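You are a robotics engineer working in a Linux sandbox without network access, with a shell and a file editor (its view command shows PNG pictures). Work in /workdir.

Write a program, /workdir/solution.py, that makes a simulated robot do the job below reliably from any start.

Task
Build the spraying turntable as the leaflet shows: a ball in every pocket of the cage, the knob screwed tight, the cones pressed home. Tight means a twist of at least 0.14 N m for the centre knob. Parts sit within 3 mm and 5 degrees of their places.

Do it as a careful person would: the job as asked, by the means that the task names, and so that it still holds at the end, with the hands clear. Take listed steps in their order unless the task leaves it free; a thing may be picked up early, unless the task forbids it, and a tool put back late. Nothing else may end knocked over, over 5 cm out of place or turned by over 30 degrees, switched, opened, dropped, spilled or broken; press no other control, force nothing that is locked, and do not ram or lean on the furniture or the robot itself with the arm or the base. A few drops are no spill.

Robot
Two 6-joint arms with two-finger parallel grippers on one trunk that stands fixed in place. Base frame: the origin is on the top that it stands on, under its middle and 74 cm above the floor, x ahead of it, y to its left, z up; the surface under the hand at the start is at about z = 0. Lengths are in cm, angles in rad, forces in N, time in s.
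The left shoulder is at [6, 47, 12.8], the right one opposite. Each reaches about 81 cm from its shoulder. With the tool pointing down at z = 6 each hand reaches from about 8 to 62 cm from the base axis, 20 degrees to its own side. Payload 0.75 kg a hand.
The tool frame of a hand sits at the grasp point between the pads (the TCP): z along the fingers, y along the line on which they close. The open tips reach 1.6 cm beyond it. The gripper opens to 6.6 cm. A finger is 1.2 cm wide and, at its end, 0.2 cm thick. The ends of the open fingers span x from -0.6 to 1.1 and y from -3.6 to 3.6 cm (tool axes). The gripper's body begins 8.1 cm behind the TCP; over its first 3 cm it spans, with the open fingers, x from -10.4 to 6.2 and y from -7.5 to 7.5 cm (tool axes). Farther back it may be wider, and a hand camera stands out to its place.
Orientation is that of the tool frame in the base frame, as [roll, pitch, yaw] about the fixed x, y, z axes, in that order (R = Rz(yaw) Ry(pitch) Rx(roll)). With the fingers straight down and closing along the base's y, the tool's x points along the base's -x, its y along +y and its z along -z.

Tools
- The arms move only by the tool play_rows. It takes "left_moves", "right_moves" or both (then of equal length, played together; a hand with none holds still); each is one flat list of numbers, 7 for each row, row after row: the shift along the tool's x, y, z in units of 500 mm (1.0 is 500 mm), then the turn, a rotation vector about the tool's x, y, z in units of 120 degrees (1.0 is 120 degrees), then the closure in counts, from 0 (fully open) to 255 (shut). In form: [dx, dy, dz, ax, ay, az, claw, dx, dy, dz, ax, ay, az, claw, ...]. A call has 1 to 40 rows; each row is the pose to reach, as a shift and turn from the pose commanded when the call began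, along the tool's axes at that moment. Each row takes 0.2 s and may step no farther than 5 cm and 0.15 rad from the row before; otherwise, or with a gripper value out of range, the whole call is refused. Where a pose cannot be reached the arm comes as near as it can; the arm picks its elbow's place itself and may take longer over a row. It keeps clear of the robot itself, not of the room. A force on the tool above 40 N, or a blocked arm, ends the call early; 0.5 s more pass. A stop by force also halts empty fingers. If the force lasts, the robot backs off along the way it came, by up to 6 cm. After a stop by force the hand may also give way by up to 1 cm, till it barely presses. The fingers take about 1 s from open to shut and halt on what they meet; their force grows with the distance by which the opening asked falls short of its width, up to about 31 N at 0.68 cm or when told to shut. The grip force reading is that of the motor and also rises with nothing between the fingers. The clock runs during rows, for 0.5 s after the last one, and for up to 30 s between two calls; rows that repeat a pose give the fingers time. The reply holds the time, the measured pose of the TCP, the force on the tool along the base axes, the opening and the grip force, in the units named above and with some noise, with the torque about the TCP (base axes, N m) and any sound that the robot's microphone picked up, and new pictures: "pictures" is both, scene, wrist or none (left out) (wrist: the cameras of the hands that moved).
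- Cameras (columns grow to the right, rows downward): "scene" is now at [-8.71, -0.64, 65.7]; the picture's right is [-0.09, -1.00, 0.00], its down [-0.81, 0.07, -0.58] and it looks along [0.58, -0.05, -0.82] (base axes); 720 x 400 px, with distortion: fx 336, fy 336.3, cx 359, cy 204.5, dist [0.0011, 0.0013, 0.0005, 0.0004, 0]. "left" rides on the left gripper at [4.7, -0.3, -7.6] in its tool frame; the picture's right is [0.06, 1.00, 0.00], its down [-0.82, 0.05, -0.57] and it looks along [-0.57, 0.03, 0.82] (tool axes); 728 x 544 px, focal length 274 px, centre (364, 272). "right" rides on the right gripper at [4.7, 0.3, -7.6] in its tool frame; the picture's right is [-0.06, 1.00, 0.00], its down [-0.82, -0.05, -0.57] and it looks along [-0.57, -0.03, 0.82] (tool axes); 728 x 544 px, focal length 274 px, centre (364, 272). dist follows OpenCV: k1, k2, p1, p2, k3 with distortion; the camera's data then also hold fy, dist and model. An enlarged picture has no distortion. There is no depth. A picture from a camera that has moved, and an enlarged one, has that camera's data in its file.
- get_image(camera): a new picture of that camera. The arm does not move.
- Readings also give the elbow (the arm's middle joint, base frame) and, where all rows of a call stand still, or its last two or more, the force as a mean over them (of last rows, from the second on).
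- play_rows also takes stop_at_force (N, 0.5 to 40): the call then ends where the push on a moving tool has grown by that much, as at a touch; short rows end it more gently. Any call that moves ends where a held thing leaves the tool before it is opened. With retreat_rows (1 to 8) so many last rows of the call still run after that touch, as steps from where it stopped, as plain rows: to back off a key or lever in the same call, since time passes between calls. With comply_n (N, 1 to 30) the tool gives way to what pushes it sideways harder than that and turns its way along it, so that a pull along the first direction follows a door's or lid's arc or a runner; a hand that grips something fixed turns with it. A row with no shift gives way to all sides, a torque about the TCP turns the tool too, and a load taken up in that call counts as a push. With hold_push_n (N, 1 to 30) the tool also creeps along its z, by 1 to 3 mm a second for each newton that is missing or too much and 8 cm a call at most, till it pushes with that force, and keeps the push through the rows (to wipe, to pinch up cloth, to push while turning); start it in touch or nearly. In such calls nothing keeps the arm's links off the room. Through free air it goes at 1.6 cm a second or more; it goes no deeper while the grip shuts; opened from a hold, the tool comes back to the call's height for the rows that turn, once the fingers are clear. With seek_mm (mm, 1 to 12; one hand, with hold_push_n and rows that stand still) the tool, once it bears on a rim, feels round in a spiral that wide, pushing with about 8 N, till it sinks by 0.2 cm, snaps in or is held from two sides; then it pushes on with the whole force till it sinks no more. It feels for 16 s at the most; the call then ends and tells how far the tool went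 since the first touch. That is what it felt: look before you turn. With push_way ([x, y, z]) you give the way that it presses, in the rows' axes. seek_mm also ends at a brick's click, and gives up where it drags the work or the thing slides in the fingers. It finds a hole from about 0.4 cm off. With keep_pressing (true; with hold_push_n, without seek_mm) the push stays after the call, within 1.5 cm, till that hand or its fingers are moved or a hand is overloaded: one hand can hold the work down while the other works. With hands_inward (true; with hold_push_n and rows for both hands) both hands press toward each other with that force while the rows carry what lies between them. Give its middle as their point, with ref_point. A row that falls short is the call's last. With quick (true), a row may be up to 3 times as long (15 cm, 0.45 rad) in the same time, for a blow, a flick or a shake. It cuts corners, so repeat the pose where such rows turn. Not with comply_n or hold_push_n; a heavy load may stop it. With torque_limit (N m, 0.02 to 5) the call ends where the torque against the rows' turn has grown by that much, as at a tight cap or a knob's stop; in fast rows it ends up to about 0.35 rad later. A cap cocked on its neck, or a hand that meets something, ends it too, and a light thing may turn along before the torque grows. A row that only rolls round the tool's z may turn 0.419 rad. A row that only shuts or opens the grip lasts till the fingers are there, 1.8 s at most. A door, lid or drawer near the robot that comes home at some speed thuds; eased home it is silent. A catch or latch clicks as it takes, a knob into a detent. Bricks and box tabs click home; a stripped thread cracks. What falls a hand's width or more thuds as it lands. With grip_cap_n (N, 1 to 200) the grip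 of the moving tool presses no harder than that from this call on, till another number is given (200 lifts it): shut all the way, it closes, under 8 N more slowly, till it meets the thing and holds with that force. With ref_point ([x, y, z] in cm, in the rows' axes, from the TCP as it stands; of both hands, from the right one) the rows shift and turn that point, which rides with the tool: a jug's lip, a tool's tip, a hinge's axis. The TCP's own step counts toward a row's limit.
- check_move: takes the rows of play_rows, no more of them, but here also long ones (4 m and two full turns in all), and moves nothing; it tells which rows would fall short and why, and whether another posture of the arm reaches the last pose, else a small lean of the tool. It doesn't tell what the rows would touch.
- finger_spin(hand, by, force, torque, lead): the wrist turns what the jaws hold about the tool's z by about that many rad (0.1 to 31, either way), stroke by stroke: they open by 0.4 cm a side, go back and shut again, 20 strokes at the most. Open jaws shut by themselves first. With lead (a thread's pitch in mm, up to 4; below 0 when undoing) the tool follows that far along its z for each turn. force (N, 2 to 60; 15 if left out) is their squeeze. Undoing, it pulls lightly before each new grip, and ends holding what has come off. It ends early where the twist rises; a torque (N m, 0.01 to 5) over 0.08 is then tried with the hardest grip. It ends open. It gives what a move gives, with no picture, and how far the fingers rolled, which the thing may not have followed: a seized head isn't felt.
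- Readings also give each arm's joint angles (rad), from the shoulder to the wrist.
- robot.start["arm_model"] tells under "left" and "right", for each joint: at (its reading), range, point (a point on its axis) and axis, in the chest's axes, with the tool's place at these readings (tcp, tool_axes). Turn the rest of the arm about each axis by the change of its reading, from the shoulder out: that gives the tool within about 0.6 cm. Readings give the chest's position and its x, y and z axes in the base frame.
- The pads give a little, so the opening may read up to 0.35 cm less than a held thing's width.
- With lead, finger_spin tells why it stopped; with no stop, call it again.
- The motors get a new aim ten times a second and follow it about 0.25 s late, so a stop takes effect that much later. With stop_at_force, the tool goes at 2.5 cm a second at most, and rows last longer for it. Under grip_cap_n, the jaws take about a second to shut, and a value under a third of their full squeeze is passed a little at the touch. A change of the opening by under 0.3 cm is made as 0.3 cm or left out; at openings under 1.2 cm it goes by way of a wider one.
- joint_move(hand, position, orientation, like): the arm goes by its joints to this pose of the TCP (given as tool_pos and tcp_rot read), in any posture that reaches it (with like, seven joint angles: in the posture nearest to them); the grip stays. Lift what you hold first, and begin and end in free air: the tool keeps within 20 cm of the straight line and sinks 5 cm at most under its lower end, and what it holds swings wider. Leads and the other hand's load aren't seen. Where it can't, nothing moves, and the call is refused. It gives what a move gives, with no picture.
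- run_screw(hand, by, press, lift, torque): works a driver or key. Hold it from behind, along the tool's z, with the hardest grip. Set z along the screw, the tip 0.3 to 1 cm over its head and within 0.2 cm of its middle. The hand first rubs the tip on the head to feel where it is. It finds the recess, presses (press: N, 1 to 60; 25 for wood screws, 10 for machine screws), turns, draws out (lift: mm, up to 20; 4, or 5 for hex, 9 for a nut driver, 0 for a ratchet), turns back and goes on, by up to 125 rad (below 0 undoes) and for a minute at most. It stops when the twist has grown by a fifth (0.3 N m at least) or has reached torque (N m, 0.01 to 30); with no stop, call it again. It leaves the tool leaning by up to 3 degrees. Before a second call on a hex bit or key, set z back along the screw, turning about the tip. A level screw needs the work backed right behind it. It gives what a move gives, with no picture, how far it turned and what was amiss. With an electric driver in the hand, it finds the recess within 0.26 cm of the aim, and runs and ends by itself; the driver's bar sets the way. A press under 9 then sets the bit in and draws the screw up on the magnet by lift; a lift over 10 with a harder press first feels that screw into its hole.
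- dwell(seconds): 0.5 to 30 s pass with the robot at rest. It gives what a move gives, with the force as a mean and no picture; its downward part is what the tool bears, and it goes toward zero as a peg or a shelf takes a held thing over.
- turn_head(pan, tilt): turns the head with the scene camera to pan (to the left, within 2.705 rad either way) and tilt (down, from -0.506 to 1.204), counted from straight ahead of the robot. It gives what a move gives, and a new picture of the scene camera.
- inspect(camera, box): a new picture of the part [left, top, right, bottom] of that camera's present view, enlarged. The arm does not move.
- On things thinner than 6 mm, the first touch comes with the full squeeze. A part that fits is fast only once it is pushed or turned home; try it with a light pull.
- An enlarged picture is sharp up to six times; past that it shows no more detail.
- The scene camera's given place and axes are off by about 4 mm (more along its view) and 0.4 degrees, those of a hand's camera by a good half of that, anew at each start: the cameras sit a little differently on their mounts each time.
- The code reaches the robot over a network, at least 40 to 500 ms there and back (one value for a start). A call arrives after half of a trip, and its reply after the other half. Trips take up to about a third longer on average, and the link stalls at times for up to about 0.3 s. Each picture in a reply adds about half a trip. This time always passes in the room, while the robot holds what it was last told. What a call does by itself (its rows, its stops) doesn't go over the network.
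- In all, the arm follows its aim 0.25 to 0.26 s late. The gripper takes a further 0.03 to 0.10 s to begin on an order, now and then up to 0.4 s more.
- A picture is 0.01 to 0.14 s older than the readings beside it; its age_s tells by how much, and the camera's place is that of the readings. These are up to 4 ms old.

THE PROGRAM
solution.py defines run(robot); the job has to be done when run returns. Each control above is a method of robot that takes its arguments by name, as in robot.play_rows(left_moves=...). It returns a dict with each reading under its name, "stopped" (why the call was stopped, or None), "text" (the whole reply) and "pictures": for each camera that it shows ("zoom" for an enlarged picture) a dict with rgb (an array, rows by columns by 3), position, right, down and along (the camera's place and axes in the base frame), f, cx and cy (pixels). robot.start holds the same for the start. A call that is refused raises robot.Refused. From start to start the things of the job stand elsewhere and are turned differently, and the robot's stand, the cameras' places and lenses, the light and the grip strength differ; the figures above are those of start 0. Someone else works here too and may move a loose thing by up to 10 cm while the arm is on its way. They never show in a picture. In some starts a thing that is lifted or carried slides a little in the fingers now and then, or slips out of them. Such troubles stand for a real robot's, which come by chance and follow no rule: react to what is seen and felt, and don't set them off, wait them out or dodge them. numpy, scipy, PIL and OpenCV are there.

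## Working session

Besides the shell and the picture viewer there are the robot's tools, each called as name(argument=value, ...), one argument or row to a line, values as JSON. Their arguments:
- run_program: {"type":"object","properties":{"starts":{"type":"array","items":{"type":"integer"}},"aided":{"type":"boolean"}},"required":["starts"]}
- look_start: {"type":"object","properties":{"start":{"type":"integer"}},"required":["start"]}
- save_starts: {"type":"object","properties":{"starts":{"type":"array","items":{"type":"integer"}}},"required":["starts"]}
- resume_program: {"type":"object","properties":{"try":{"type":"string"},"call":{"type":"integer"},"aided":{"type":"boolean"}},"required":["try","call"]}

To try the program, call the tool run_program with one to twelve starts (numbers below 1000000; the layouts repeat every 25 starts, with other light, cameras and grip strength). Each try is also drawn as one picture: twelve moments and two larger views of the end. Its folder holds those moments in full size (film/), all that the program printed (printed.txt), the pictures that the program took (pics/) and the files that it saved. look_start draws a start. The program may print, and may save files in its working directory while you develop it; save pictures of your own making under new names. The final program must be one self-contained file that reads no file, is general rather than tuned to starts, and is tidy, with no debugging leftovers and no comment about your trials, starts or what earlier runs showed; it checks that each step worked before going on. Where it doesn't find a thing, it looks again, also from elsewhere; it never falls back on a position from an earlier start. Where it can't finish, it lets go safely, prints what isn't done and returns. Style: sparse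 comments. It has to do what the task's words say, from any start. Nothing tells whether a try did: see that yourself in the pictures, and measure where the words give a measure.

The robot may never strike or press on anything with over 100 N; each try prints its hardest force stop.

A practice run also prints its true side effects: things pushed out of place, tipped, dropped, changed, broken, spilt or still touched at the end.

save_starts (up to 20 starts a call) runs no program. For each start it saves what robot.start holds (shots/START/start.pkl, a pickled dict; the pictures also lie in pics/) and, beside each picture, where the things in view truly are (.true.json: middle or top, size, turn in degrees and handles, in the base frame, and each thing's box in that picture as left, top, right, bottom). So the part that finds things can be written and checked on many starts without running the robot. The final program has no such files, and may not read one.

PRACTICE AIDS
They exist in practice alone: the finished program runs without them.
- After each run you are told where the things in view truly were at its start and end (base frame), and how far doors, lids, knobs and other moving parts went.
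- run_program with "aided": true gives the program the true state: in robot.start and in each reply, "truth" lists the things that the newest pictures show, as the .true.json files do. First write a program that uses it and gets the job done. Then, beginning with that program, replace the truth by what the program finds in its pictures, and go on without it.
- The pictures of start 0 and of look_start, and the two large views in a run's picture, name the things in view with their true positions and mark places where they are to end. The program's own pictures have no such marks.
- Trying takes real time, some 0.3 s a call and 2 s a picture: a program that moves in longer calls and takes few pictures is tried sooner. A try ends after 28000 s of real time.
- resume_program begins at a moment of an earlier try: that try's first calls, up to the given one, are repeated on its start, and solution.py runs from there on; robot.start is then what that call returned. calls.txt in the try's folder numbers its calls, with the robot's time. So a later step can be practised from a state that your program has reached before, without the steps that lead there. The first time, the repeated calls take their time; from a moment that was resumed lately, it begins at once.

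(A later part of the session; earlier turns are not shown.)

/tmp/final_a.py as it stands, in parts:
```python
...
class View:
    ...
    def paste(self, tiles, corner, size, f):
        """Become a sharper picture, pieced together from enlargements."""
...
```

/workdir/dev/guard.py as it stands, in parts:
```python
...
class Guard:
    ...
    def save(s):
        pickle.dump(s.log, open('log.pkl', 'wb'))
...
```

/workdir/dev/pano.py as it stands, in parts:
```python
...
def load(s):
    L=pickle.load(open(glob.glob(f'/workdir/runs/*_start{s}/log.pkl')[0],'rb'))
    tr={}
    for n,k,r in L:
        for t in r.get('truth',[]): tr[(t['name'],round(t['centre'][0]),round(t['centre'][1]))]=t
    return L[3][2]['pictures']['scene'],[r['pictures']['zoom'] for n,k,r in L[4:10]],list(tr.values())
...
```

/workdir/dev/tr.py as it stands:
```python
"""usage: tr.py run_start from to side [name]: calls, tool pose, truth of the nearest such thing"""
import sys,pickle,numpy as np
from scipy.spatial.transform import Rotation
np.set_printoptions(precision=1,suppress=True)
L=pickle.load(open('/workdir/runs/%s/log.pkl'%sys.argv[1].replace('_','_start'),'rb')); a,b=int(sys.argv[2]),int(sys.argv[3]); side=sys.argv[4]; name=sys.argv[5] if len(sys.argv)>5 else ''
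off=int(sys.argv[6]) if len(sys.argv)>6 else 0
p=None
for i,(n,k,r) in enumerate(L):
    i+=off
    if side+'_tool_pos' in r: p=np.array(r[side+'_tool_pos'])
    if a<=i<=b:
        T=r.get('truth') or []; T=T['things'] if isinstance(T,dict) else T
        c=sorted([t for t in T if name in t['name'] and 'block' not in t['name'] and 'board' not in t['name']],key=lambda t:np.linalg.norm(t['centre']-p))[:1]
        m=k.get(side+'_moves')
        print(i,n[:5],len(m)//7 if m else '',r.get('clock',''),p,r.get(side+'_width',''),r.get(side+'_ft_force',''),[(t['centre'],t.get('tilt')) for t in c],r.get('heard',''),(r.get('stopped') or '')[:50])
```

```bash
cd /workdir; cat dev/lg.sh; grep -n -E "route|carry|SETBACK|plan |relay|watch" runs/037_start104/log.txt | cut -c1-190 | sed -n 14,100p
```

```text
#!/bin/bash
# usage: lg.sh run_start from to [egrep -v pattern]
awk -v a=${2:-0} -v b=${3:-99999} '$1>=a && $1<=b' /workdir/runs/$(echo $1 | sed 's/_/_start/')/log.txt | grep -vE "${4:-route|learn|calibrate|settle|arrive}" | sed -e 's/  */ /g' -e 's/\[ /[/g' -e 's/ \]/]/g' | cut -c1-${W:-170}
53:35 route right [ 20.56 -14.88 12.66] 0.00 [ 1.46 -0.03 2.05 -0.64 1.12 0.12]
57:37 route right [23.36 -8.91 12.03] 0.00 [ 1.34 0.51 1.31 -0.43 1.75 -0.78]
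61:39 route right [ 33.63 -14.88 12.66] 0.00 [ 0.71 0.52 1.27 0.33 1.77 -0.91]
66:41 plan cage 2.09 right [17.88 12.91 0. ] lean 0.25 False
67:41 route right [18.48 12.42 8.23] 0.00 [ 1.3 0.99 0.47 0.2 1.57 -1.19]
71:47 carry 0.00 0 [-0.25 -0. -0.97]
72:47 route right [ 27.03 -15.38 12.75] 0.00 [ 0.89 0.2 1.67 0.17 1.42 -2.34]
75:50 watch 0.42 [-0.15 0.02 0. 0. 0. 0. ]
90:64 route right [ 36. -45. 34.] 0.00 [ 0.06 -0.15 1.36 -0.03 1.92 0.02]
95:73 watch 0.91 [ 0.1 -0.09 0. 0. 0. -0.01]
107:73 plan ball 1.66 right [22.73 1.03 1.25] lean 0.00 False
108:73 route right [22.79 1.28 7.8 ] 0.00 [ 1.25 0.58 1.22 -0.02 1.33 -0.11]
112:79 carry 2.66 0 [ 0. 0. -1.]
113:79 route right [ 31.76 -10.65 5.69] 0.13 [ 0.96 0.39 1.62 -0.02 1.13 -0.12]
115:81 watch 0.84 [0.01 0. 0. 0. 0. 0.02]
119:86 plan ball 1.36 right [ 44.97 -11.88 1.25] lean 0.00 False
120:86 route right [ 44.79 -11.7 7.8 ] 0.00 [ 0.74 0.63 1.14 -0.03 1.37 -1.66]
124:92 carry 4.33 0 [-0. 0. -1.]
125:92 route right [26.95 -8.74 5.64] 0.40 [ 1.08 0.36 1.66 -0.02 1.11 -1.32]
127:94 watch 0.70 [ 0. -0. 0. -0. -0. 0.03]
132:100 plan ball 1.47 right [39.25 6.1 2.35] lean 0.25 False
133:100 route right [39.45 5.36 8.84] 0.00 [ 0.95 1.03 0.38 0.17 1.57 -0.91]
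137:106 carry 3.10 5 [-0. 0. -1.]
138:106 route right [ 33.65 -15.23 5.67] 0.02 [ 0.86 0.32 1.73 -0.03 1.08 0.04]
140:108 watch 0.83 [-0.85 -0.19 -0. 0. 0. 0.39]
144:113 plan ball 1.39 right [33. 9.52 1.25] lean 0.25 False
145:113 route right [32.62 8.87 7.74] 0.00 [ 1.14 0.85 0.75 -0.05 1.28 0.05]
150:120 carry 0.02 0 [-0. 0. -1.]
151:120 route right [ 22.74 -10.53 5.84] 0.30 [ 1.15 0.26 1.81 -0.02 1.06 0.06]
153:122 watch 0.56 [ 0.05 0.05 -0. -0. 0. 0.03]
158:128 plan ball 5.70 left [50.09 13.82 1.25] lean 0.00 False
159:129 route right [ 36. -45. 34.] 0.00 [ 0.06 -0.15 1.36 -0.03 1.92 0.02]
161:130 route left [50.33 13.75 7.8 ] 0.00 [ 0.67 0.83 0.77 -0.04 1.55 0.36]
168:139 carry 2.56 0 [-0.12 -0.46 -0.88]
169:139 route left [ 20.84 -14.77 5.63] 1.54 [1.27 0.85 0.88 0.28 1.01 2.41]
171:141 watch 0.57 [ 0.03 0.06 -0. -0. 0. -0.14]
178:149 plan ball 8.88 left [30.17 25.44 1.25] lean 0.00 False
179:149 route left [30.1 25.68 7.8 ] 0.00 [ 0.75 0.03 2.05 -0.04 1.06 2.53]
184:156 carry 8.04 0 [ 0.48 -0.48 -0.73]
185:156 route left [ 22.22 -19.61 5.77] 1.37 [ 1.47 0.99 0.71 -0.61 0.9 0.88]
187:158 watch 0.39 [-0.09 0.08 -0. 0. -0. 0.16]
194:166 relay 14.16 1.73
195:166 plan ball 1.73 left [43.89 27.42 1.25] lean 0.00 [16. 10. 1.25]
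196:166 route left [44.06 27.59 7.8 ] 0.00 [ 0.5 0.34 1.61 -0.04 1.19 1.24]
201:173 carry 0.00 0 [ 0. 0. -1.]
202:173 route left [16.14 10.04 3.66] 0.00 [ 1.32 0.28 1.86 -0.04 1. 1.53]
204:177 plan ball 1.59 right [16. 10. 1.25] lean 0.00 False
205:178 route left [36. 50. 32.] 0.00 [-0.06 -0.14 1.41 -0.05 1.87 -0.1 ]
207:179 route right [16.06 10.24 7.8 ] 0.00 [ 1.41 0.94 0.55 -0.02 1.64 0.05]
212:186 carry 0.00 1 [ 0. -0. -1.]
213:186 route right [ 31.76 -19.72 5.85] 0.40 [ 0.82 0.18 1.93 -0.03 1.02 -0.01]
215:188 watch 0.04 [-2.73 0.86 0. 0. 0. 7.4 ]
217:189 SETBACK the turntable is not where it was 
219:190 route right [ 36. -45. 34.] 0.00 [ 0.06 -0.15 1.36 -0.03 1.92 0.02]
224:199 watch 0.70 [ 0.07 -0.08 0. 0. 0. 0.1 ]
236:199 carry 0.00 1 [ 0. 0. -1.]
237:199 route right [ 36. -13.37 5.85] 0.02 [ 0.85 0.4 1.59 -0.03 1.14 -0.09]
239:201 watch 0.63 [-0.01 -0.02 0. 0. 0. -0.08]
245:208 plan ball 5.75 left [48.22 21.15 1.25] lean 0.00 False
246:209 route right [ 36. -45. 34.] 0.00 [ 0.06 -0.15 1.36 -0.03 1.92 0.02]
248:210 route left [48.43 21.03 7.8 ] 0.00 [ 0.58 0.58 1.23 -0.04 1.34 0. ]
252:216 carry 14.48 0 [ 0.05 -0.48 -0.88]
253:216 route left [ 31.47 -15.34 5.32] 0.77 [1.16 1.05 0.52 0.13 1.11 2.74]
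255:218 watch 0.37 [ 0.03 -0.03 0. 0. -0. -0.43]
259:224 route left [36. 50. 32.] 0.00 [-0.06 -0.14 1.41 -0.05 1.87 -0.1 ]
264:233 watch 0.61 [0.1 0.02 0. 0. 0. 0.45]
275:233 plan platter 0.78 right [ 27.34 -48.82 0. ] lean 0.00 False
276:233 route right [ 27.42 -49.06 8.3 ] 0.00 [-0.11 -0.36 2.44 -0.03 1.05 1.07]
280:239 carry 0.00 0 [-0. 0. -1.]
281:239 route right [31.05 -9.75 12.6 ] 0.00 [ 0.99 0.32 1.47 -0.02 1.33 1.62]
286:244 watch 0.20 [-0. -0.12 0. 0. 0. 3.51]
295:252 route right [ 36. -45. 34.] 0.00 [ 0.06 -0.15 1.36 -0.03 1.92 0.02]
298:261 watch 0.88 [ 0.07 -0.05 0. 0. 0. -0.02]
306:261 route right [ 33.67 -12.72 17.92] 0.00 [ 1.01 0.15 1.57 -0.29 1.26 -2.11]
309:263 route right [ 42.27 -25. 17.92] 0.00 [ 0.63 0.05 1.7 -0.22 1.14 -2.5 ]
312:265 route right [ 42.73 -25. 17.92] 0.00 [0.48 0.41 1.19 0.11 1.8 0.45]
315:267 route right [ 25.73 -25. 17.92] 0.00 [ 0.71 -0.07 1.84 0.17 1.59 0.65]
318:269 route right [ 36. -45. 34.] 0.00 [ 0.06 -0.15 1.36 -0.03 1.92 0.02]
320:270 route left [42.27 22. 17.92] 0.00 [ 0.71 0.15 1.57 -0.25 1.2 -2.42]
323:272 route left [42.73 22. 17.92] 0.00 [0.56 0.52 1.01 0.12 1.87 0.53]
326:274 route left [25.73 22. 17.92] 0.00 [0.8 0.04 1.71 0.17 1.61 0.73]
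329:276 route left [36. 50. 32.] 0.00 [-0.06 -0.14 1.41 -0.05 1.87 -0.1 ]
331:277 route right [ 42.27 -55. 17.92] 0.00 [-0.27 -0.14 1.92 0.06 1.06 2.8 ]
334:279 route right [ 42.73 -55. 17.92] 0.00 [-0.19 0.25 1.43 -0.09 1.74 -0.24]
337:281 route right [ 25.73 -55. 17.92] 0.00 [-0.31 -0.29 2.07 -0.12 1.64 -0.35]
340:283 route right [ 36. -45. 34.] 0.00 [ 0.06 -0.15 1.36 -0.03 1.92 0.02]
342:284 route left [42.6 39.48 17.92] 0.00 [ 0.32 -0.08 1.86 -0.22 1.12 -2.55]
```

```bash
cd /workdir && python3 dev/tr.py 037_104 150 190 left "turntable base" | cut -c1-170; W=220 dev/lg.sh 037_104 155 167 "zzz"
```

```text
150 play_ 14 225.1 [30.7 25.   8.1] 4.35 [6.0, -6.7, -1.3] []  
151 get_i   [30.7 25.   8.1]   []  
152 play_ 5 226.9 [30.4 24.8  3.3] 4.35 [1.0, -0.3, 3.4] []  
153 play_ 3 228.1 [30.4 24.8  2.1] 4.35 [0.3, -0.5, 4.3] []  
154 play_ 3 229.3 [30.4 24.9  2.3] 4.35 [4.3, -4.5, -4.3] []  
155 play_ 1 230.5 [30.4 24.9  2.3] 2.35 [2.3, -3.0, -0.4] []  
156 play_ 5 232.1 [30.3 25.   5.8] 2.35 [0.7, -1.1, -6.8] []  
157 play_ 22 237.2 [ 21.6 -20.6   6.2] 2.35 [-1.9, 15.1, 1.0] [([27.0, -16.0, 3.8], 0)]  
158 inspe   [ 21.6 -20.6   6.2]   [([27.0, -16.0, 3.8], 0)]  
159 get_i   [ 21.6 -20.6   6.2]   [([27.0, -16.0, 3.8], 0)]  
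160 play_ 2 239.0 [ 21.9 -20.6   5.2] 2.35 [0.8, -15.9, -0.8] [([27.0, -16.0, 3.8], 0)]  
161 play_ 2 240.0 [ 21.9 -20.6   5.2] 2.35 [2.0, -12.7, -2.4] [([27.0, -16.0, 3.8], 0)]  
162 play_ 2 241.0 [ 21.8 -20.4   4.9] 2.35 [1.4, -22.2, -3.5] [([27.0, -16.0, 3.8], 0)]  
163 play_ 2 242.0 [ 21.7 -20.4   5.1] 2.35 [1.5, -10.0, -4.2] [([27.0, -16.0, 3.8], 0)]  
164 play_ 7 244.1 [ 21.6 -20.5   4.6] 2.35 [-0.4, 15.1, 0.3] [([27.0, -16.0, 3.8], 0)]  
165 play_ 1 245.1 [ 21.6 -20.5   4.6] 3.65 [-0.4, 14.7, 0.5] [([27.0, -16.0, 3.8], 0)]  
166 play_ 6 246.9 [ 21.7 -20.5   9.2] 3.65 [0.9, -6.7, -5.3] [([27.0, -16.0, 3.8], 0)]  
167 play_ 18 251.7 [44.6 26.8  7.8] 4.35 [9.4, -4.6, -2.1] []  
168 get_i   [44.6 26.8  7.8]   []  
169 play_ 5 253.5 [44.5 26.8  3.3] 4.35 [1.2, -0.5, 3.2] []  
170 play_ 3 254.7 [44.3 26.8  2.2] 4.35 [-2.5, 1.7, 2.3] []  
171 play_ 2 255.7 [44.3 26.7  2.1] 4.35 [-2.0, 0.8, 2.0] []  
172 play_ 1 256.9 [44.3 26.7  2.1] 2.35 [-1.6, 1.4, 3.3] []  
173 play_ 6 258.7 [44.1 26.8  5.5] 2.35 [1.9, 0.1, -6.7] []  
174 play_ 11 261.5 [16.3  9.1  3.7] 2.35 [2.5, -10.9, -3.4] [([30.7, -10.3, 3.8], 0)]  
175 play_ 6 263.4 [16.4  9.1  2.4] 2.35 [0.1, -0.5, 4.2] [([30.7, -10.3, 3.8], 0)]  
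176 play_ 1 264.4 [16.4  9.1  2.3] 3.65 [-0.2, -2.3, 2.6] [([30.7, -10.3, 3.8], 0)]  
177 play_ 5 266.0 [16.5  9.4  6.7] 3.65 [-0.2, -1.2, -4.7] [([30.7, -10.3, 3.8], 0)]  
178 play_ 5 267.6 [16.7  9.5 10.4] 3.65 [1.4, -2.0, -5.5] [([30.7, -10.3, 3.8], 0)]  
179 play_ 17 271.6 [36.1 49.5 32.2] 3.65 [1.5, -0.2, -3.3] []  
180 play_  277.0 [36.1 49.5 32.3] 3.65 [1.8, -0.1, -2.2] [([30.7, -10.3, 3.8], 0)]  
181 get_i   [36.1 49.5 32.3]   [([30.7, -10.3, 3.8], 0)]  
182 play_  278.8 [36.1 49.5 32.4] 3.65 [1.5, -0.7, -2.5] [([30.7, -10.3, 3.8], 0)]  
183 play_  280.4 [36.1 49.5 32.4] 3.65 [1.8, 0.3, -1.3] [([30.7, -10.3, 3.8], 0)]  
184 play_  281.4 [36.1 49.5 32.4] 3.65 [2.3, -0.2, -0.9] [([30.7, -10.3, 3.8], 0)]  
185 play_  282.6 [36.1 49.5 32.4] 3.65 [2.1, 0.6, -1.7] [([30.7, -10.3, 3.8], 0)]  
186 play_  284.4 [36.1 49.5 32.5] 3.65 [2.3, 0.0, -0.8] [([30.7, -10.3, 3.8], 0)]  
187 play_  287.5 [36.1 49.5 32.5] 3.65 [1.5, 0.4, -0.3] [([30.7, -10.3, 3.8], 0)]  
188 inspe   [36.1 49.5 32.5]   [([30.7, -10.3, 3.8], 0)]  
189 get_i   [36.1 49.5 32.5]   [([30.7, -10.3, 3.8], 0)]  
190 play_  290.3 [36.1 49.5 32.5] 3.65 [2.4, -0.3, 0.7] [([30.7, -10.3, 3.8], 0)]  
155 grip 2.35 [0.4 0.01 1.09]
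156 carry 8.04 0 [0.48 -0.48 -0.73]
156 route left [22.22 -19.61 5.77] 1.37 [1.47 0.99 0.71 -0.61 0.9 0.88]
157 arrive left [-4.73 -6.42 6.16 7.17 -2.3 -4.53] [1. 1. -1. -1. -1. -1.] [0. 13.63 15.12 34.06 27.11 0.] ball [0. -1.38 -0.81 -0.18 -0.16 0.]
158 watch 0.39 [-0.09 0.08 -0. 0. -0. 0.16]
159 aim [0.64 0.41 0.96] hand [-1.18 -0.96 0.03 -0. -0.08 0.07] stack [-0.04 0.11 0.11 -0.07 0. -0.02] grip [-0.34 0.11 -0.63 -0. 0. -0.]
161 settle [-1.27 1.35 0.29] [1.65 -3.88 6.11 1.9 4.04 4.47]
162 settle [-0.37 -0.57 3.69] [1.94 -2.17 -5. -3.89 5.44 2.85]
163 settle [0.14 -0.64 1.74] [-0.37 -3.64 3.51 -1.95 -5.88 1.7]
164 ball down [0.88 0.43 -0.7]
166 ===== ball clock 246.90 real 232.90
166 relay 14.16 1.73
166 plan ball 1.73 left [43.89 27.42 1.25] lean 0.00 [16. 10. 1.25]
166 route left [44.06 27.59 7.8] 0.00 [0.5 0.34 1.61 -0.04 1.19 1.24]
167 arrive left [-0.47 -5.12 8.59 2.4 -3.72 -1.15] [-1. -1. 1. 1. 1. 1.] [0. 13.63 15.12 34.06 27.11 0.] None [0. -0.87 -0.55 -0.02 0. 0.]
```

```bash
cd /workdir && W=200 dev/lg.sh 037_104 239 262 "route|learn|arrive|settle|pocket|seat"; echo ...; W=200 dev/lg.sh 037_104 263 600 "route|learn|arrive|settle|pocket|seat|disc|search knob.*\[\]" | head -130
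```

```text
239 carry 0.00 0 [-0. 0. -1.]
244 watch 0.20 [-0. -0.12 0. 0. 0. 3.51]
245 aim [0. 0.77 0.51 0.77] hand [0.76 0.18 -0.46 -0.01 -0.13 0.03] stack [0.01 -0.13 -0. -0.01 -0. -0.32] grip [-0.29 -0.09 -0.05 -0.08 -0.01 0.]
246 hover [-0.35 -0.11 -3.96]
247 enter 0.55 [1.04 0.43 4.29] [-0.8 -1.4 2.]
248 enter 0.90 [1.06 0.68 9.05] [0. 1.8 0.]
249 slide 0.79 [0.66 0.08 -7.46]
250 slide -0.10 [0.47 -0.01 -0.37]
252 ===== round clock 376.00 real 368.00
260 disc platter 0.93 [30.77 -9.64 3.9]
261 watch 0.88 [0.07 -0.05 0. 0. 0. -0.02]
261 survey [30.78 -9.64 3.9] {'ball': array([[24.82, 68.63, 1.25]]), 'knob': array([], dtype=float64), 'cone': array([[17.92, -30.54, 2.16], [49.41, -39.62, 1.3], [46.82, -26.09, 1.3], [40.53, -20.89,
261 ===== the knob screwed tight clock 380.50 real 380.53
...
293 search knob right 52 0 [array([41.13, -5.58, 0.])]
293 relay 10.31 10.39
293 plan knob 10.31 right [41.13 -5.58 0.] lean 0.00 False
295 knob seen 0.56 [0.03 -0. -0.01] [0. 0. 1.] [0. 0. 1.]
301 grip 3.0 [-0.35 -0.32 2.08]
302 carry 0.00 0 [0. 0. -1.]
303 SETBACK the right arm stopped in row 1 (right hand): the held thing left the tool; the commanded pose is now the measured one 
303 ===== round clock 480.30 real 469.54
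316 watch 0.87 [0.04 -0.06 0. 0. 0. -0.02]
316 survey [30.78 -9.59 3.9] {'ball': array([[24.82, 68.63, 1.25]]), 'knob': array([[49.11, -5.12, 0.]]), 'cone': array([[17.92, -30.54, 2.16], [46.82, -26.09, 1.3], [49.41, -39.62, 1.3], [40.55, -20.
316 ===== the knob screwed tight clock 492.70 real 483.60
316 relay 93.24 9.35
316 plan knob 9.35 right [49.11 -5.12 0.] lean 0.55 [24. 8. 0.]
318 knob seen 0.32 [0.18 0.12 0.01] [0. 0. 1.] [0. 0. 1.]
318 SETBACK the knob is not where it was 
318 ===== round clock 501.00 real 487.32
328 watch 0.86 [0.05 -0.06 0. 0. 0. -0.01]
328 survey [30.79 -9.59 3.9] {'ball': array([[24.82, 69.09, 1.25]]), 'knob': array([], dtype=float64), 'cone': array([[17.92, -30.54, 2.16], [46.82, -26.08, 1.3], [49.41, -39.62, 1.3], [40.55, -20.88,
328 ===== the knob screwed tight clock 508.30 real 498.09
365 SETBACK no loose knob is to be found 
365 ===== round clock 614.10 real 570.14
374 watch 0.86 [0.04 -0.08 0. 0. 0. -0.01]
374 survey [30.79 -9.59 3.9] {'ball': array([[24.82, 68.63, 1.25]]), 'knob': array([[49.11, -5.16, 0.]]), 'cone': array([[17.92, -30.54, 2.16], [46.81, -26.09, 1.3], [49.41, -39.62, 1.3], [40.53, -20.
374 ===== the knob screwed tight clock 620.30 real 580.17
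374 relay 93.02 9.45
374 plan knob 9.45 right [49.11 -5.16 0.] lean 0.55 [24. 8. 0.]
376 knob seen 0.31 [0.3 0.24 -0.] [0. 0. 1.] [0. 0. 1.]
376 SETBACK the knob is not where it was 
376 ===== round clock 628.50 real 583.42
386 watch 0.87 [0.04 -0.06 0. 0. 0. 0.03]
386 survey [30.78 -9.59 3.9] {'ball': array([[24.9 , 68.68, 1.25]]), 'knob': array([[49.11, -5.12, 0.]]), 'cone': array([[17.92, -30.54, 2.16], [46.82, -26.09, 1.3], [49.41, -39.62, 1.3], [40.54, -20.
386 ===== the knob screwed tight clock 635.70 real 594.25
386 relay 97.32 18.35
386 plan knob 18.35 right [49.11 -5.12 0.] lean 0.55 [24. 8. 0.]
388 knob seen 0.26 [0.25 0.16 0.] [0. 0. 1.] [0. 0. 1.]
388 SETBACK the knob is not where it was 
388 ===== round clock 643.80 real 597.65
398 watch 0.86 [0.05 -0.05 0. 0. 0. 0.]
398 survey [30.78 -9.59 3.9] {'ball': array([[24.82, 68.6 , 1.25]]), 'knob': array([[49.11, -5.1 , 0.]]), 'cone': array([[17.92, -30.54, 2.16], [49.41, -39.62, 1.3], [46.82, -26.09, 1.3], [40.54, -20.
398 ===== the knob screwed tight clock 650.90 real 608.47
398 relay 101.69 27.31
398 plan knob 27.31 right [49.11 -5.1 0.] lean 0.55 [24. 8. 0.]
400 knob seen 0.29 [0.24 0.15 -0.] [0. 0. 1.] [0. 0. 1.]
400 SETBACK the knob is not where it was 
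400 ===== round clock 659.10 real 611.92
410 watch 0.86 [0.05 -0.06 0. 0. 0. 0.01]
410 survey [30.78 -9.59 3.9] {'ball': array([[24.75, 68.83, 1.25]]), 'knob': array([[49.11, -5.1 , 0.]]), 'cone': array([[17.92, -30.54, 2.16], [46.82, -26.09, 1.3], [49.41, -39.62, 1.3], [40.54, -20.
410 ===== the knob screwed tight clock 666.30 real 622.16
410 relay 105.29 36.34
410 plan knob 36.34 right [49.11 -5.1 0.] lean 0.55 [24. 8. 0.]
412 knob seen 0.33 [0.32 0.15 0.01] [0. 0. 1.] [0. 0. 1.]
418 grip 3.0 [0.34 -0.24 2.]
419 carry 3.65 0 [0.37 0.37 -0.85]
425 plan knob 0.18 right [24. 8. 0.] lean 0.00 False
427 knob seen 0.77 [0.07 0.03 0.11] [0. 0. 1.] [0. 0. 1.]
430 grip 3.09 [-0.01 -0.03 1.94]
431 carry 0.00 0 [-0. -0. -1.]
435 watch 0.64 [0.02 0.18 0. 0. 0. 0.]
436 aim [0.52 0.66 0.7 0.66] hand [0.17 -0.18 -0.48 0. 0.04 -0.12] stack [-0.04 0.12 0.33 -0.06 0.02 -0.06] grip [1. -0.13 -1.78 0.35 -2.31 0.]
438 hover [-0.36 -0.02 -3.81]
439 enter -0.10 [-0.65 -0.42 -3.6] [-3. -2.7 10.3]
440 enter 0.25 [-0.65 -0.51 -3.6] [-4.7 -5.7 11.9]
441 enter 0.55 [-1.33 -0.77 -3.1] [-5.5 -7.5 14.9]
442 press 5 [-0.1 -1.9 9.2] [-1.16 -0.57 -3.12] [1.17 3.28 -5.3 0.93 12.03 1.83] 3.09 
445 press -5 [2.4 3.9 -2.9] [-1.51 -0.93 -6.07] [2.13 11.28 3.82 -0.69 -0.46 4.38] 3.09 
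449 watch 0.66 [0.05 -0.13 0. 0. 0. 0.01]
450 aim [0.59 0.68 0.7 0.57] hand [0.32 -0.26 -0.58 0.11 0.03 -0.1] stack [-0.04 0.12 0.32 -0.06 0.02 -0.04] grip [0.14 0.04 -0.33 0.34 -0.81 0.02]
457 hover [0.17 -0.09 -3.62]
458 enter -0.10 [0.08 -0.43 -3.62] [-3.4 -5.5 6.8]
459 enter 0.25 [-0.59 -1.06 -3.62] [-4.1 -8.6 10.9]
460 enter 0.55 [-0.94 -1.5 -3.42] [-3.4 -7.3 13.4]
461 press 5 [3.8 6.4 13.5] [-0.83 -1.83 -3.22] [0.45 -4.12 5.6 -2.28 2.02 -0.32] 3.07 
464 press -5 [1.2 1.8 -4.9] [-0.17 -1.06 -4.68] [-0.33 8.84 2.82 -1.34 -1.43 0.24] 3.07 
468 watch 0.62 [0.08 -0.07 0. 0. 0. 0.03]
469 aim [0.57 0.64 0.68 0.56] hand [0.17 -0.29 -0.67 -0.03 0.04 -0.14] stack [-0.04 0.11 0.26 -0.03 0.02 -0.02] grip [-0.47 -0.04 -1.24 0.07 -0.59 0.]
476 hover [0.7 -0.11 -3.73]
477 enter -0.10 [0.34 -0.45 -3.83] [-6.2 -7.7 6.8]
478 enter 0.25 [-0.18 -0.89 -3.53] [-5.3 -6.9 12.4]
479 enter 0.55 [-0.61 -1.25 -3.02] [-5.9 -8. 15.9]
480 press 5 [2.5 3.8 15.4] [-0.73 -1.26 -2.95] [1.14 -2.49 3.55 -2.73 2.23 2.01] 2.98 
483 press -5 [0.7 0.9 -5.4] [-1.2 -0.56 -4.77] [1.36 9.17 2.52 0.65 -0.55 -3.82] 2.98 
487 watch 0.61 [0.04 -0.12 0. 0. -0. 0.02]
488 aim [0.57 0.62 0.66 0.53] hand [0.24 -0.26 -0.67 0.04 0.07 0.01] stack [-0.03 0.11 0.27 -0.06 0.04 -0.] grip [0.58 -0.07 -1.63 -0.29 -1.77 -0.02]
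490 hover [-0.24 -0.94 -4.52]
491 enter -0.10 [-0.47 -1.36 -3.72] [-3.9 -4.8 6.6]
492 enter 0.25 [-0.59 -1.53 -3.72] [-4. -5.2 10.7]
493 enter 0.55 [-1.12 -2.04 -3.31] [-4.2 -6.4 13.6]
494 press 5 [-0.2 0.6 8.8] [-0.75 -1.52 -3.32] [-0.45 -1.09 1.32 0.45 6.17 -3.62] 2.98 
497 press -5 [1.1 2.6 -5.1] [-1.24 -1.08 -5.76] [0.04 10.65 3.57 2.56 -0.5 -2.99] 2.98 
498 SETBACK the knob does not take the thread 
498 ===== round clock 799.60 real 805.19
507 watch 0.87 [0.06 -0.07 0. 0. 0. -0.01]
507 survey [30.79 -9.59 3.9] {'ball': array([[24.82, 69.01, 1.25]]), 'knob': array([], dtype=float64), 'cone': array([[17.92, -30.54, 2.16], [46.81, -26.08, 1.3], [49.4 , -39.62, 1.3], [40.55, -20.88,
507 ===== the knob screwed tight clock 804.30 real 820.52
507 carry 0.00 0 [-0.1 -0. -1.]
511 watch 0.65 [0.01 0.17 0. 0. 0. -0.04]
512 aim [0.51 0.67 0.7 0.5] hand [-0.03 -0.15 -0.49 -0.04 0.09 0.03] stack [-0.03 0.17 0.32 -0.07 0.06 -0.02] grip [0.33 0. -0.43 -0.05 -3.05 -0.01]
515 hover [-0.17 -0.7 -4.96]
516 enter -0.10 [0.12 -0.87 -3.46] [-0.4 -0.9 10.9]
517 enter 0.25 [0.02 -1.18 -3.46] [-1.9 -2.9 14.2]
518 enter 0.55 [-0.72 -1.66 -3.05] [-4.1 -5.8 16.6]
519 press 5 [-0.1 0.5 11.6] [-0.47 -1.23 -2.99] [0.35 0.96 -2.22 -1.38 9.37 0.72] 2.98 
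522 press -5 [0.6 1.8 -4.9] [-1.65 -0.94 -4.98] [2. 11.76 -1.18 0.91 6.82 2.68] 2.98 
526 watch 0.54 [0.07 -0.07 -0. 0. 0. -0.08]
527 aim [0.56 0.55 0.67 0.36] hand [0.13 -0.33 -0.29 0.09 0.1 -0.17] stack [-0.02 0.01 0.09 -0.03 -0.01 -0.05] grip [1. 0.05 -2.01 -0.1 0.01 -0.02]
531 hover [-0.41 0.04 -4.23]
532 enter -0.10 [-0.32 -0.38 -3.93] [-0.9 -0.2 10.8]
533 enter 0.25 [-0.46 -0.97 -3.92] [0.4 1.1 14.6]
534 enter 0.55 [-0.69 -1.27 -3.32] [-0.6 -2.2 15.1]
535 press 5 [0.6 0.4 10.6] [-0.35 -0.88 -3.23] [-1.69 2.68 -5.47 3.96 11.95 1.48] 2.98 
538 press -5 [1.1 3.7 -2.6] [-1.77 -2.35 -6.08] [0.25 9.86 5.39 1.48 3.05 -1.16] 2.98 
542 watch 0.54 [0.05 -0.02 0. 0. 0. 0.08]
543 aim [0.56 0.56 0.61 0.34] hand [0.27 -0.27 -0.12 0.08 0.15 -0.03] stack [-0.02 0.02 0.07 -0.01 -0.01 -0.01] grip [0.24 -0.19 -0.67 -0.1 -1.08 -0.02]
546 hover [-0.24 -0.36 -4.3]
547 enter -0.10 [-0.06 -0.31 -3.69] [-4. -6.9 6.2]
548 enter 0.25 [-0.13 -0.51 -3.69] [-4. -6.7 10.3]
549 enter 0.55 [-0.14 -1. -3.09] [-3.6 -6.7 14.2]
550 press 5 [-0.3 -0.8 8.] [0.09 -0.67 -3.08] [-2.39 2.32 -4.43 4.16 8.48 -4.21] 2.98 
553 press -5 [0.8 3.6 -3.5] [-1.13 -1.55 -5.19] [1. 10.8 1.06 -0.9 4.76 -6.77] 2.98 
557 watch 0.53 [0.02 -0.03 -0. 0. -0. 0.02]
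558 aim [0.57 0.54 0.59 0.29] hand [0.25 -0.48 -0.46 0.03 0.08 -0.04] stack [-0.01 -0.01 0.07 -0.07 0. -0.01] grip [0.27 0.04 -0.43 -0.13 -1.5 -0.02]
562 hover [-0.13 -0.12 -4.08]
563 enter -0.10 [0.21 -0.35 -3.99] [-0.4 1.3 8.9]
564 enter 0.25 [0.34 -0.46 -3.99] [-2.7 -5.7 10.4]
565 enter 0.55 [0.3 -0.53 -3.89] [-2.4 -4.5 13.8]
566 press 5 [-1.2 -3.1 8.6] [1.1 0.42 -3.78] [-1.71 2.2 -3.52 0.12 0.41 -2.34] 2.98 
569 press -5 [1.5 3.5 -2.9] [-1.59 -2.54 -8.09] [0.41 14.95 4.36 0.07 3.79 -4.1] 2.98 
570 SETBACK the knob does not take the thread 
570 carry 77.81 0 [-0.05 0.19 -0.98]
570 end real 987.13
```

```bash
cd /workdir && python3 dev/tr.py 037_104 294 320 right "centre knob" | cut -c1-200; python3 dev/tr.py 037_104 410 440 right "centre knob" | cut -c1-150| awk 'NR%4==1'; ls runs/037_start104/seen | tr '\n' ' ' | cut -c600-2600
```

```text
294 play_ 5 470.2 [41.4 -6.1  7.5] 5.0 [11.5, 13.4, 0.3] [([41.1, -6.3, 0.9], 0)]  
295 get_i   [41.4 -6.1  7.5]   [([41.1, -6.3, 0.9], 0)]  
296 play_ 5 472.0 [41.1 -5.8  3.3] 5.0 [1.8, 1.8, 2.5] [([41.1, -6.3, 0.9], 0)]  
297 play_ 3 473.2 [41.3 -6.   2. ] 5.0 [-5.1, -8.2, 2.0] [([41.1, -6.3, 0.9], 0)]  
298 play_ 2 474.4 [41.3 -6.   2. ] 5.02 [5.9, 4.9, 2.5] [([41.1, -6.3, 0.9], 0)]  
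299 play_ 2 475.4 [41.3 -6.   2. ] 5.02 [5.7, 3.5, -1.2] [([41.1, -6.3, 0.9], 0)]  
300 play_ 2 476.4 [41.3 -6.   2. ] 5.02 [8.9, 8.3, -2.4] [([41.1, -6.3, 0.9], 0)]  
301 play_ 1 477.6 [41.5 -6.1  2.1] 3.0 [8.3, 5.9, 0.7] [([41.2, -6.6, 0.9], 0)]  
302 play_ 5 479.2 [41.  -6.   5.3] 3.13 [0.1, -0.3, -4.0] [([45.0, -5.2, 1.7], 82)]  
303 play_ 9 480.3 [40.9 -6.   5.8] 0.0 [0.2, -1.0, -0.3] [([48.5, -5.7, 1.4], 145)]  stopped in row 1 (right hand): the held thing left
304 play_ 2 481.3 [40.9 -6.   5.8] 0.0 [0.4, 0.8, -4.8] [([48.5, -5.7, 1.4], 145)]  
305 play_ 1 482.3 [40.9 -6.   5.8] 1.2 [4.3, 3.5, -2.9] [([48.5, -5.7, 1.4], 145)]  
306 play_ 7 484.4 [40.9 -5.8 11.4] 1.2 [-0.4, 0.2, -4.8] [([48.5, -5.7, 1.4], 145)]  
307 play_ 28 490.7 [ 35.4 -46.1  34.6] 1.2 [7.7, 1.3, 5.1] [([48.5, -5.7, 1.4], 145)]  
308 joint  491.6 [ 36.  -45.1  33.5] 1.2 [-7.2, 1.1, -7.2] [([48.5, -5.7, 1.4], 145)]  
309 turn_  492.7 [ 36.  -45.1  33.5] 1.2 [-6.7, -0.7, -6.4] [([48.5, -5.7, 1.4], 145)]  
310 inspe   [ 36.  -45.1  33.5]   [([48.5, -5.7, 1.4], 145)]  
311 inspe   [ 36.  -45.1  33.5]   [([48.5, -5.7, 1.4], 145)]  
312 inspe   [ 36.  -45.1  33.5]   [([48.5, -5.7, 1.4], 145)]  
313 inspe   [ 36.  -45.1  33.5]   [([48.5, -5.7, 1.4], 145)]  
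314 inspe   [ 36.  -45.1  33.5]   [([48.5, -5.7, 1.4], 145)]  
315 inspe   [ 36.  -45.1  33.5]   [([48.5, -5.7, 1.4], 145)]  
316 inspe   [ 36.  -45.1  33.5]   [([48.5, -5.7, 1.4], 145)]  
317 play_ 17 501.0 [46.8 -5.3  7.5] 5.0 [-6.5, -8.8, 0.2] [([48.5, -5.7, 1.4], 145)]  
318 get_i   [46.8 -5.3  7.5]   [([48.5, -5.7, 1.4], 145)]  
319 play_ 7 503.4 [46.7 -5.3 10.7] 5.0 [0.7, 0.6, -5.3] [([48.5, -5.7, 1.4], 145)]  
320 play_ 16 507.2 [ 35.7 -45.7  34.3] 5.0 [7.2, 1.0, 4.7] [([48.5, -5.7, 1.4], 145)]  
410 inspe   [ 35.6 -45.8  34.2]   [([48.5, -5.7, 1.4], 145)]  
414 play_ 3 677.0 [48.6 -4.7  2.5] 5.02 [-7.0, -7.8, 4.2] [([48.5, -5.7, 1.4], 149)]  
418 play_ 1 681.4 [48.5 -4.8  2.1] 3.0 [-2.2, -0.1, 5.8] [([48.5, -5.4, 1.3], 153)]  
422 play_ 2 688.9 [23.1  7.6  2.2] 3.0 [-1.3, -2.6, 1.9] [([23.5, 6.9, 1.5], 153)]  
426 play_ 9 695.1 [23.9  7.8  7.5] 5.0 [-5.5, -18.5, -1.9] [([24.0, 7.4, 0.9], 180)]  
430 play_ 1 699.3 [23.9  7.9  2.1] 3.09 [-0.6, -1.1, 4.2] [([24.0, 7.4, 0.9], 180)]  
434 play_ 4 706.0 [ 31.  -10.   11.5] 3.09 [3.3, 3.1, -2.6] [([31.1, -10.3, 10.3], 180)]  
438 play_ 2 709.0 [30.6 -9.9  9.7] 3.09 [5.8, 10.4, 0.1] [([30.8, -10.2, 8.5], 177)]  
aim.jpg 189_3_aim.jpg 199_4_seats.jpg 199_5_survey.jpg 202_6_aim.jpg 202_7_aim.jpg 212_8_take.jpg 219_0_aim.jpg 219_9_aim.jpg 233_1_seats.jpg 233_2_survey.jpg 235_3_take.jpg 245_4_aim.jpg 245_5_aim.jpg 261_6_seats.jpg 261_7_survey.jpg 263_8_search.jpg 265_9_search.jpg 267_0_search.jpg 269_1_search.jpg 272_2_search.jpg 274_3_search.jpg 276_4_search.jpg 279_5_search.jpg 281_6_search.jpg 283_7_search.jpg 286_8_search.jpg 288_9_search.jpg 290_0_search.jpg 293_1_search.jpg 295_2_take.jpg 316_3_seats.jpg 316_4_survey.jpg 318_5_take.jpg 328_6_seats.jpg 328_7_survey.jpg 330_8_search.jpg 332_9_search.jpg 334_0_search.jpg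 336_1_search.jpg 339_2_search.jpg 341_3_search.jpg 343_4_search.jpg 346_5_search.jpg 348_6_search.jpg 350_7_search.jpg 353_8_search.jpg 355_9_search.jpg 357_0_search.jpg 360_1_search.jpg 363_2_search.jpg 365_3_search.jpg 374_4_seats.jpg 374_5_survey.jpg 376_6_take.jpg 386_7_seats.jpg 386_8_survey.jpg 388_9_take.jpg 398_0_seats.jpg 398_1_survey.jpg 400_2_take.jpg 410_3_seats.jpg 410_4_survey.jpg 412_5_take.jpg 427_6_take.jpg 436_7_aim.jpg 436_8_aim.jpg 450_0_aim.jpg 450_9_aim.jpg 469_1_aim.jpg 469_2_aim.jpg 488_3_aim.jpg 488_4_aim.jpg 507_5_seats.jpg 507_6_survey.jpg 512_7_aim.jpg 512_8_aim.jpg 527_0_aim.jpg 527_9_aim.jpg 543_1_aim.jpg 543_2_aim.jpg 558_3_aim.jpg 558_4_aim.jpg 
```

```bash
cd /workdir && ls runs/037_start104/pics | grep png | awk -F_ '$1>330' | tr '\n' ' ' | cut -c1-1900; python3 - <<'E'
import pickle
L=pickle.load(open('runs/037_start104/log.pkl','rb'))
for i in (295,427):
    T=L[i][2]['truth']; T=T['things'] if isinstance(T,dict) else T
    print([t for t in T if 'centre knob' in t['name']])
E
```

```text
332_right.png 347_scene.png 348_zoom.png 349_zoom.png 350_zoom.png 351_zoom.png 352_zoom.png 353_zoom.png 354_zoom.png 356_right.png 359_scene.png 360_zoom.png 361_zoom.png 362_zoom.png 363_zoom.png 364_zoom.png 365_zoom.png 366_zoom.png 368_right.png 370_right.png 372_right.png 374_right.png 378_left.png 380_left.png 382_left.png 385_right.png 387_right.png 390_right.png 393_left.png 395_left.png 397_left.png 400_right.png 404_left.png 406_left.png 408_scene.png 409_zoom.png 410_zoom.png 411_zoom.png 412_zoom.png 413_zoom.png 414_zoom.png 415_zoom.png 417_right.png 420_scene.png 421_zoom.png 422_zoom.png 423_zoom.png 424_zoom.png 425_zoom.png 426_zoom.png 427_zoom.png 429_right.png 432_scene.png 433_zoom.png 434_zoom.png 435_zoom.png 436_zoom.png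 437_zoom.png 438_zoom.png 439_zoom.png 441_right.png 444_scene.png 445_zoom.png 446_zoom.png 447_zoom.png 448_zoom.png 449_zoom.png 450_zoom.png 451_zoom.png 453_right.png 468_right.png 477_zoom.png 478_right.png 491_zoom.png 492_right.png 511_zoom.png 512_right.png 531_zoom.png 532_right.png 544_scene.png 545_zoom.png 546_zoom.png 547_zoom.png 548_zoom.png 549_zoom.png 550_zoom.png 551_zoom.png 555_zoom.png 556_right.png 570_zoom.png 571_right.png 587_zoom.png 588_right.png 602_zoom.png 603_right.png 
[{'name': 'centre knob', 'centre': [41.1, -6.3, 0.9], 'size': [3.2, 3.1, 1.8], 'yaw': 61.0, 'tilt': 0, 'foot_top_z': [0.0, 1.8]}]
[{'name': 'centre knob', 'centre': [24.0, 7.4, 0.9], 'size': [3.2, 3.1, 1.8], 'yaw': 126.0, 'tilt': 180, 'foot_top_z': [0.0, 1.8]}]
```

```bash
cd /workdir && P=runs/037_start104/pics; python3 - <<'E'
from PIL import Image
P='/workdir/runs/037_start104/pics/'
fs=['332_right','356_right','468_right','478_right']
import glob
print(sorted(glob.glob(P+'33*.png')))
W=Image.new('RGB',(1600,800))
for k,f in enumerate(fs):
    im=Image.open(P+f+'.png').convert('RGB')
    W.paste(im.resize((400,299)),(400*k,0))
    c=im.crop((294,120,434,295)).resize((400,500),Image.BICUBIC)
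    W.paste(c.point(lambda v:int(255*(v/255)**0.65)),(400*k,300))
W.save('/tmp/m.png')
E
```

```text
['/workdir/runs/037_start104/pics/330_right.png', '/workdir/runs/037_start104/pics/332_right.png']
```

View /tmp/m.png

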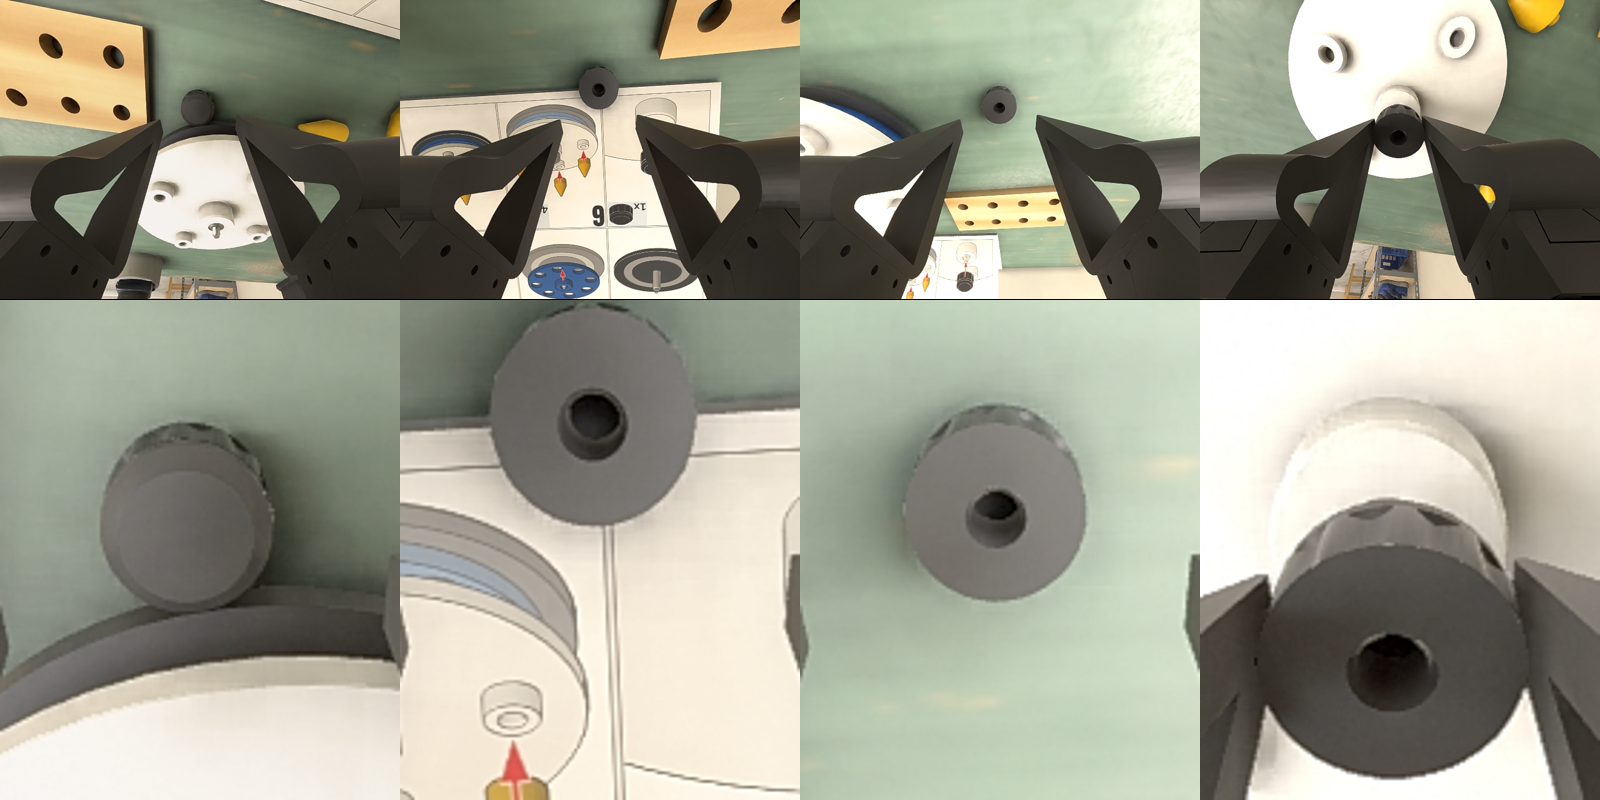

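```bash
cd /workdir && n=$(grep -n "===== the knob" runs/037_start119/log.txt | head -1 | cut -d: -f2 | cut -d' ' -f1); W=200 dev/lg.sh 037_119 $n $((n+62)) "route|learn|arrive|pocket|seat|disc|survey" | head -70; grep -c "press -5" runs/03[45]_start*/log.txt | tr '\n' ' ' | sed 's/runs\///g; s/\/log.txt//g; s/_start/_/g'
```

```text
240 watch 0.88 [0.14 0.11 0. 0. 0. -0.]
240 ===== the knob screwed tight clock 367.90 real 373.34
240 relay inf 1.02
240 plan knob 1.02 left [47.04 5.83 0.] lean 0.30 [16. -8. 0.]
242 knob seen 0.88 [0.04 0.06 -0.02] [0. 0. 1.] [0. 0. 1.]
245 grip 3.01 [-0.15 0.01 1.85]
246 carry 1.08 0 [0.15 -0.26 -0.95]
249 settle [0.26 0.25 -0.86] [-0.97 3.45 -4.34 2.1 5.54 4.24]
251 plan knob 0.10 left [16. -8. 0.] lean 0.00 False
253 knob seen 0.96 [-0.04 -0.11 -0.05] [0. 0. 1.] [0. 0. 1.]
256 grip 2.97 [0.04 -0.15 1.92]
257 carry 0.00 0 [0. -0. -1.]
261 watch 0.77 [-0.05 -0.01 0. 0. 0. -0.01]
262 aim [0.63 0.8 0.76 0.18] hand [-0.02 0.41 -1.1 0. 0.12 -0.09] stack [-0.23 -0.12 0.39 0.04 -0.08 0.] grip [-0.66 0.13 0.58 0.17 -1.61 0.]
263 settle [1.18 0.25 0.21] [-3.16 7.39 -14.2 2.7 11.58 -6.59]
264 settle [0.81 -0.19 -1.16] [0.8 2.12 -0.03 -4.79 -3.08 5.07]
265 settle [-0.18 -0.15 0.35] [0.05 -0.81 -3.57 0.88 3.78 -1.75]
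265 hover [-0.34 0.16 -3.21]
266 enter -0.10 [-0.76 0.58 -3.03] [-3.7 7. -0.4]
267 enter 0.25 [-0.76 0.47 -2.23] [1. -1.5 2.8]
268 enter 0.55 [0.14 0.44 1.25] [-8. 11.8 -0.1]
269 press 5 [2.6 -5.1 11.5] [0.14 0.34 1.35] [-0.68 -1.79 2.95 0.43 -1.67 -1.68] 2.95 
272 press -5 [9.7 -15.9 -4.7] [-0.01 0.15 0.16] [0.38 2.95 -5.99 -1.28 6.38 2.39] 2.95 
273 press 0 [-6. 9.9 -4.] [-0.02 0.26 -0.05] [0.1 3.46 -5.71 -0.78 6.42 0.08] 2.95 
277 watch 0.75 [0.18 0.13 -0. -0. 0. 0.01]
278 settle [1.8 -1.13 0.73] [-1.88 6.68 -18.52 0.04 9.34 -2.28]
279 settle [-0.25 -0.36 0.85] [-0.37 -2.52 4.25 2.79 -4.79 -2.66]
283 running 0.03 [31.66 -0.82 8.84]
287 watch 0.75 [-0.01 -0.01 0. -0. 0. -0.01]
288 settle [-0.11 -0.21 1.78] [0.15 -8.24 9.22 0.5 -8.26 2.16]
292 running 0.03 [31.79 -0.86 9.18]
296 watch 0.75 [0.01 0.01 0. -0. 0. 0.01]
297 settle [0.45 0.75 -0.92] [-1.19 1.31 0.67 -0.48 0.98 -0.34]
301 running 0.03 [31.74 -0.84 8.95]
034_0:1 034_1:1 034_10:1 034_13:1 034_14:1 034_16:0 034_17:0 034_18:1 034_19:1 034_20:1 034_22:1 034_4:1 035_23:1 035_39:1 035_40:1 035_41:1 035_42:1 035_47:1 035_53:1 035_55:1 035_57:1 035_58:1 035_61:1 035_62:1 
```

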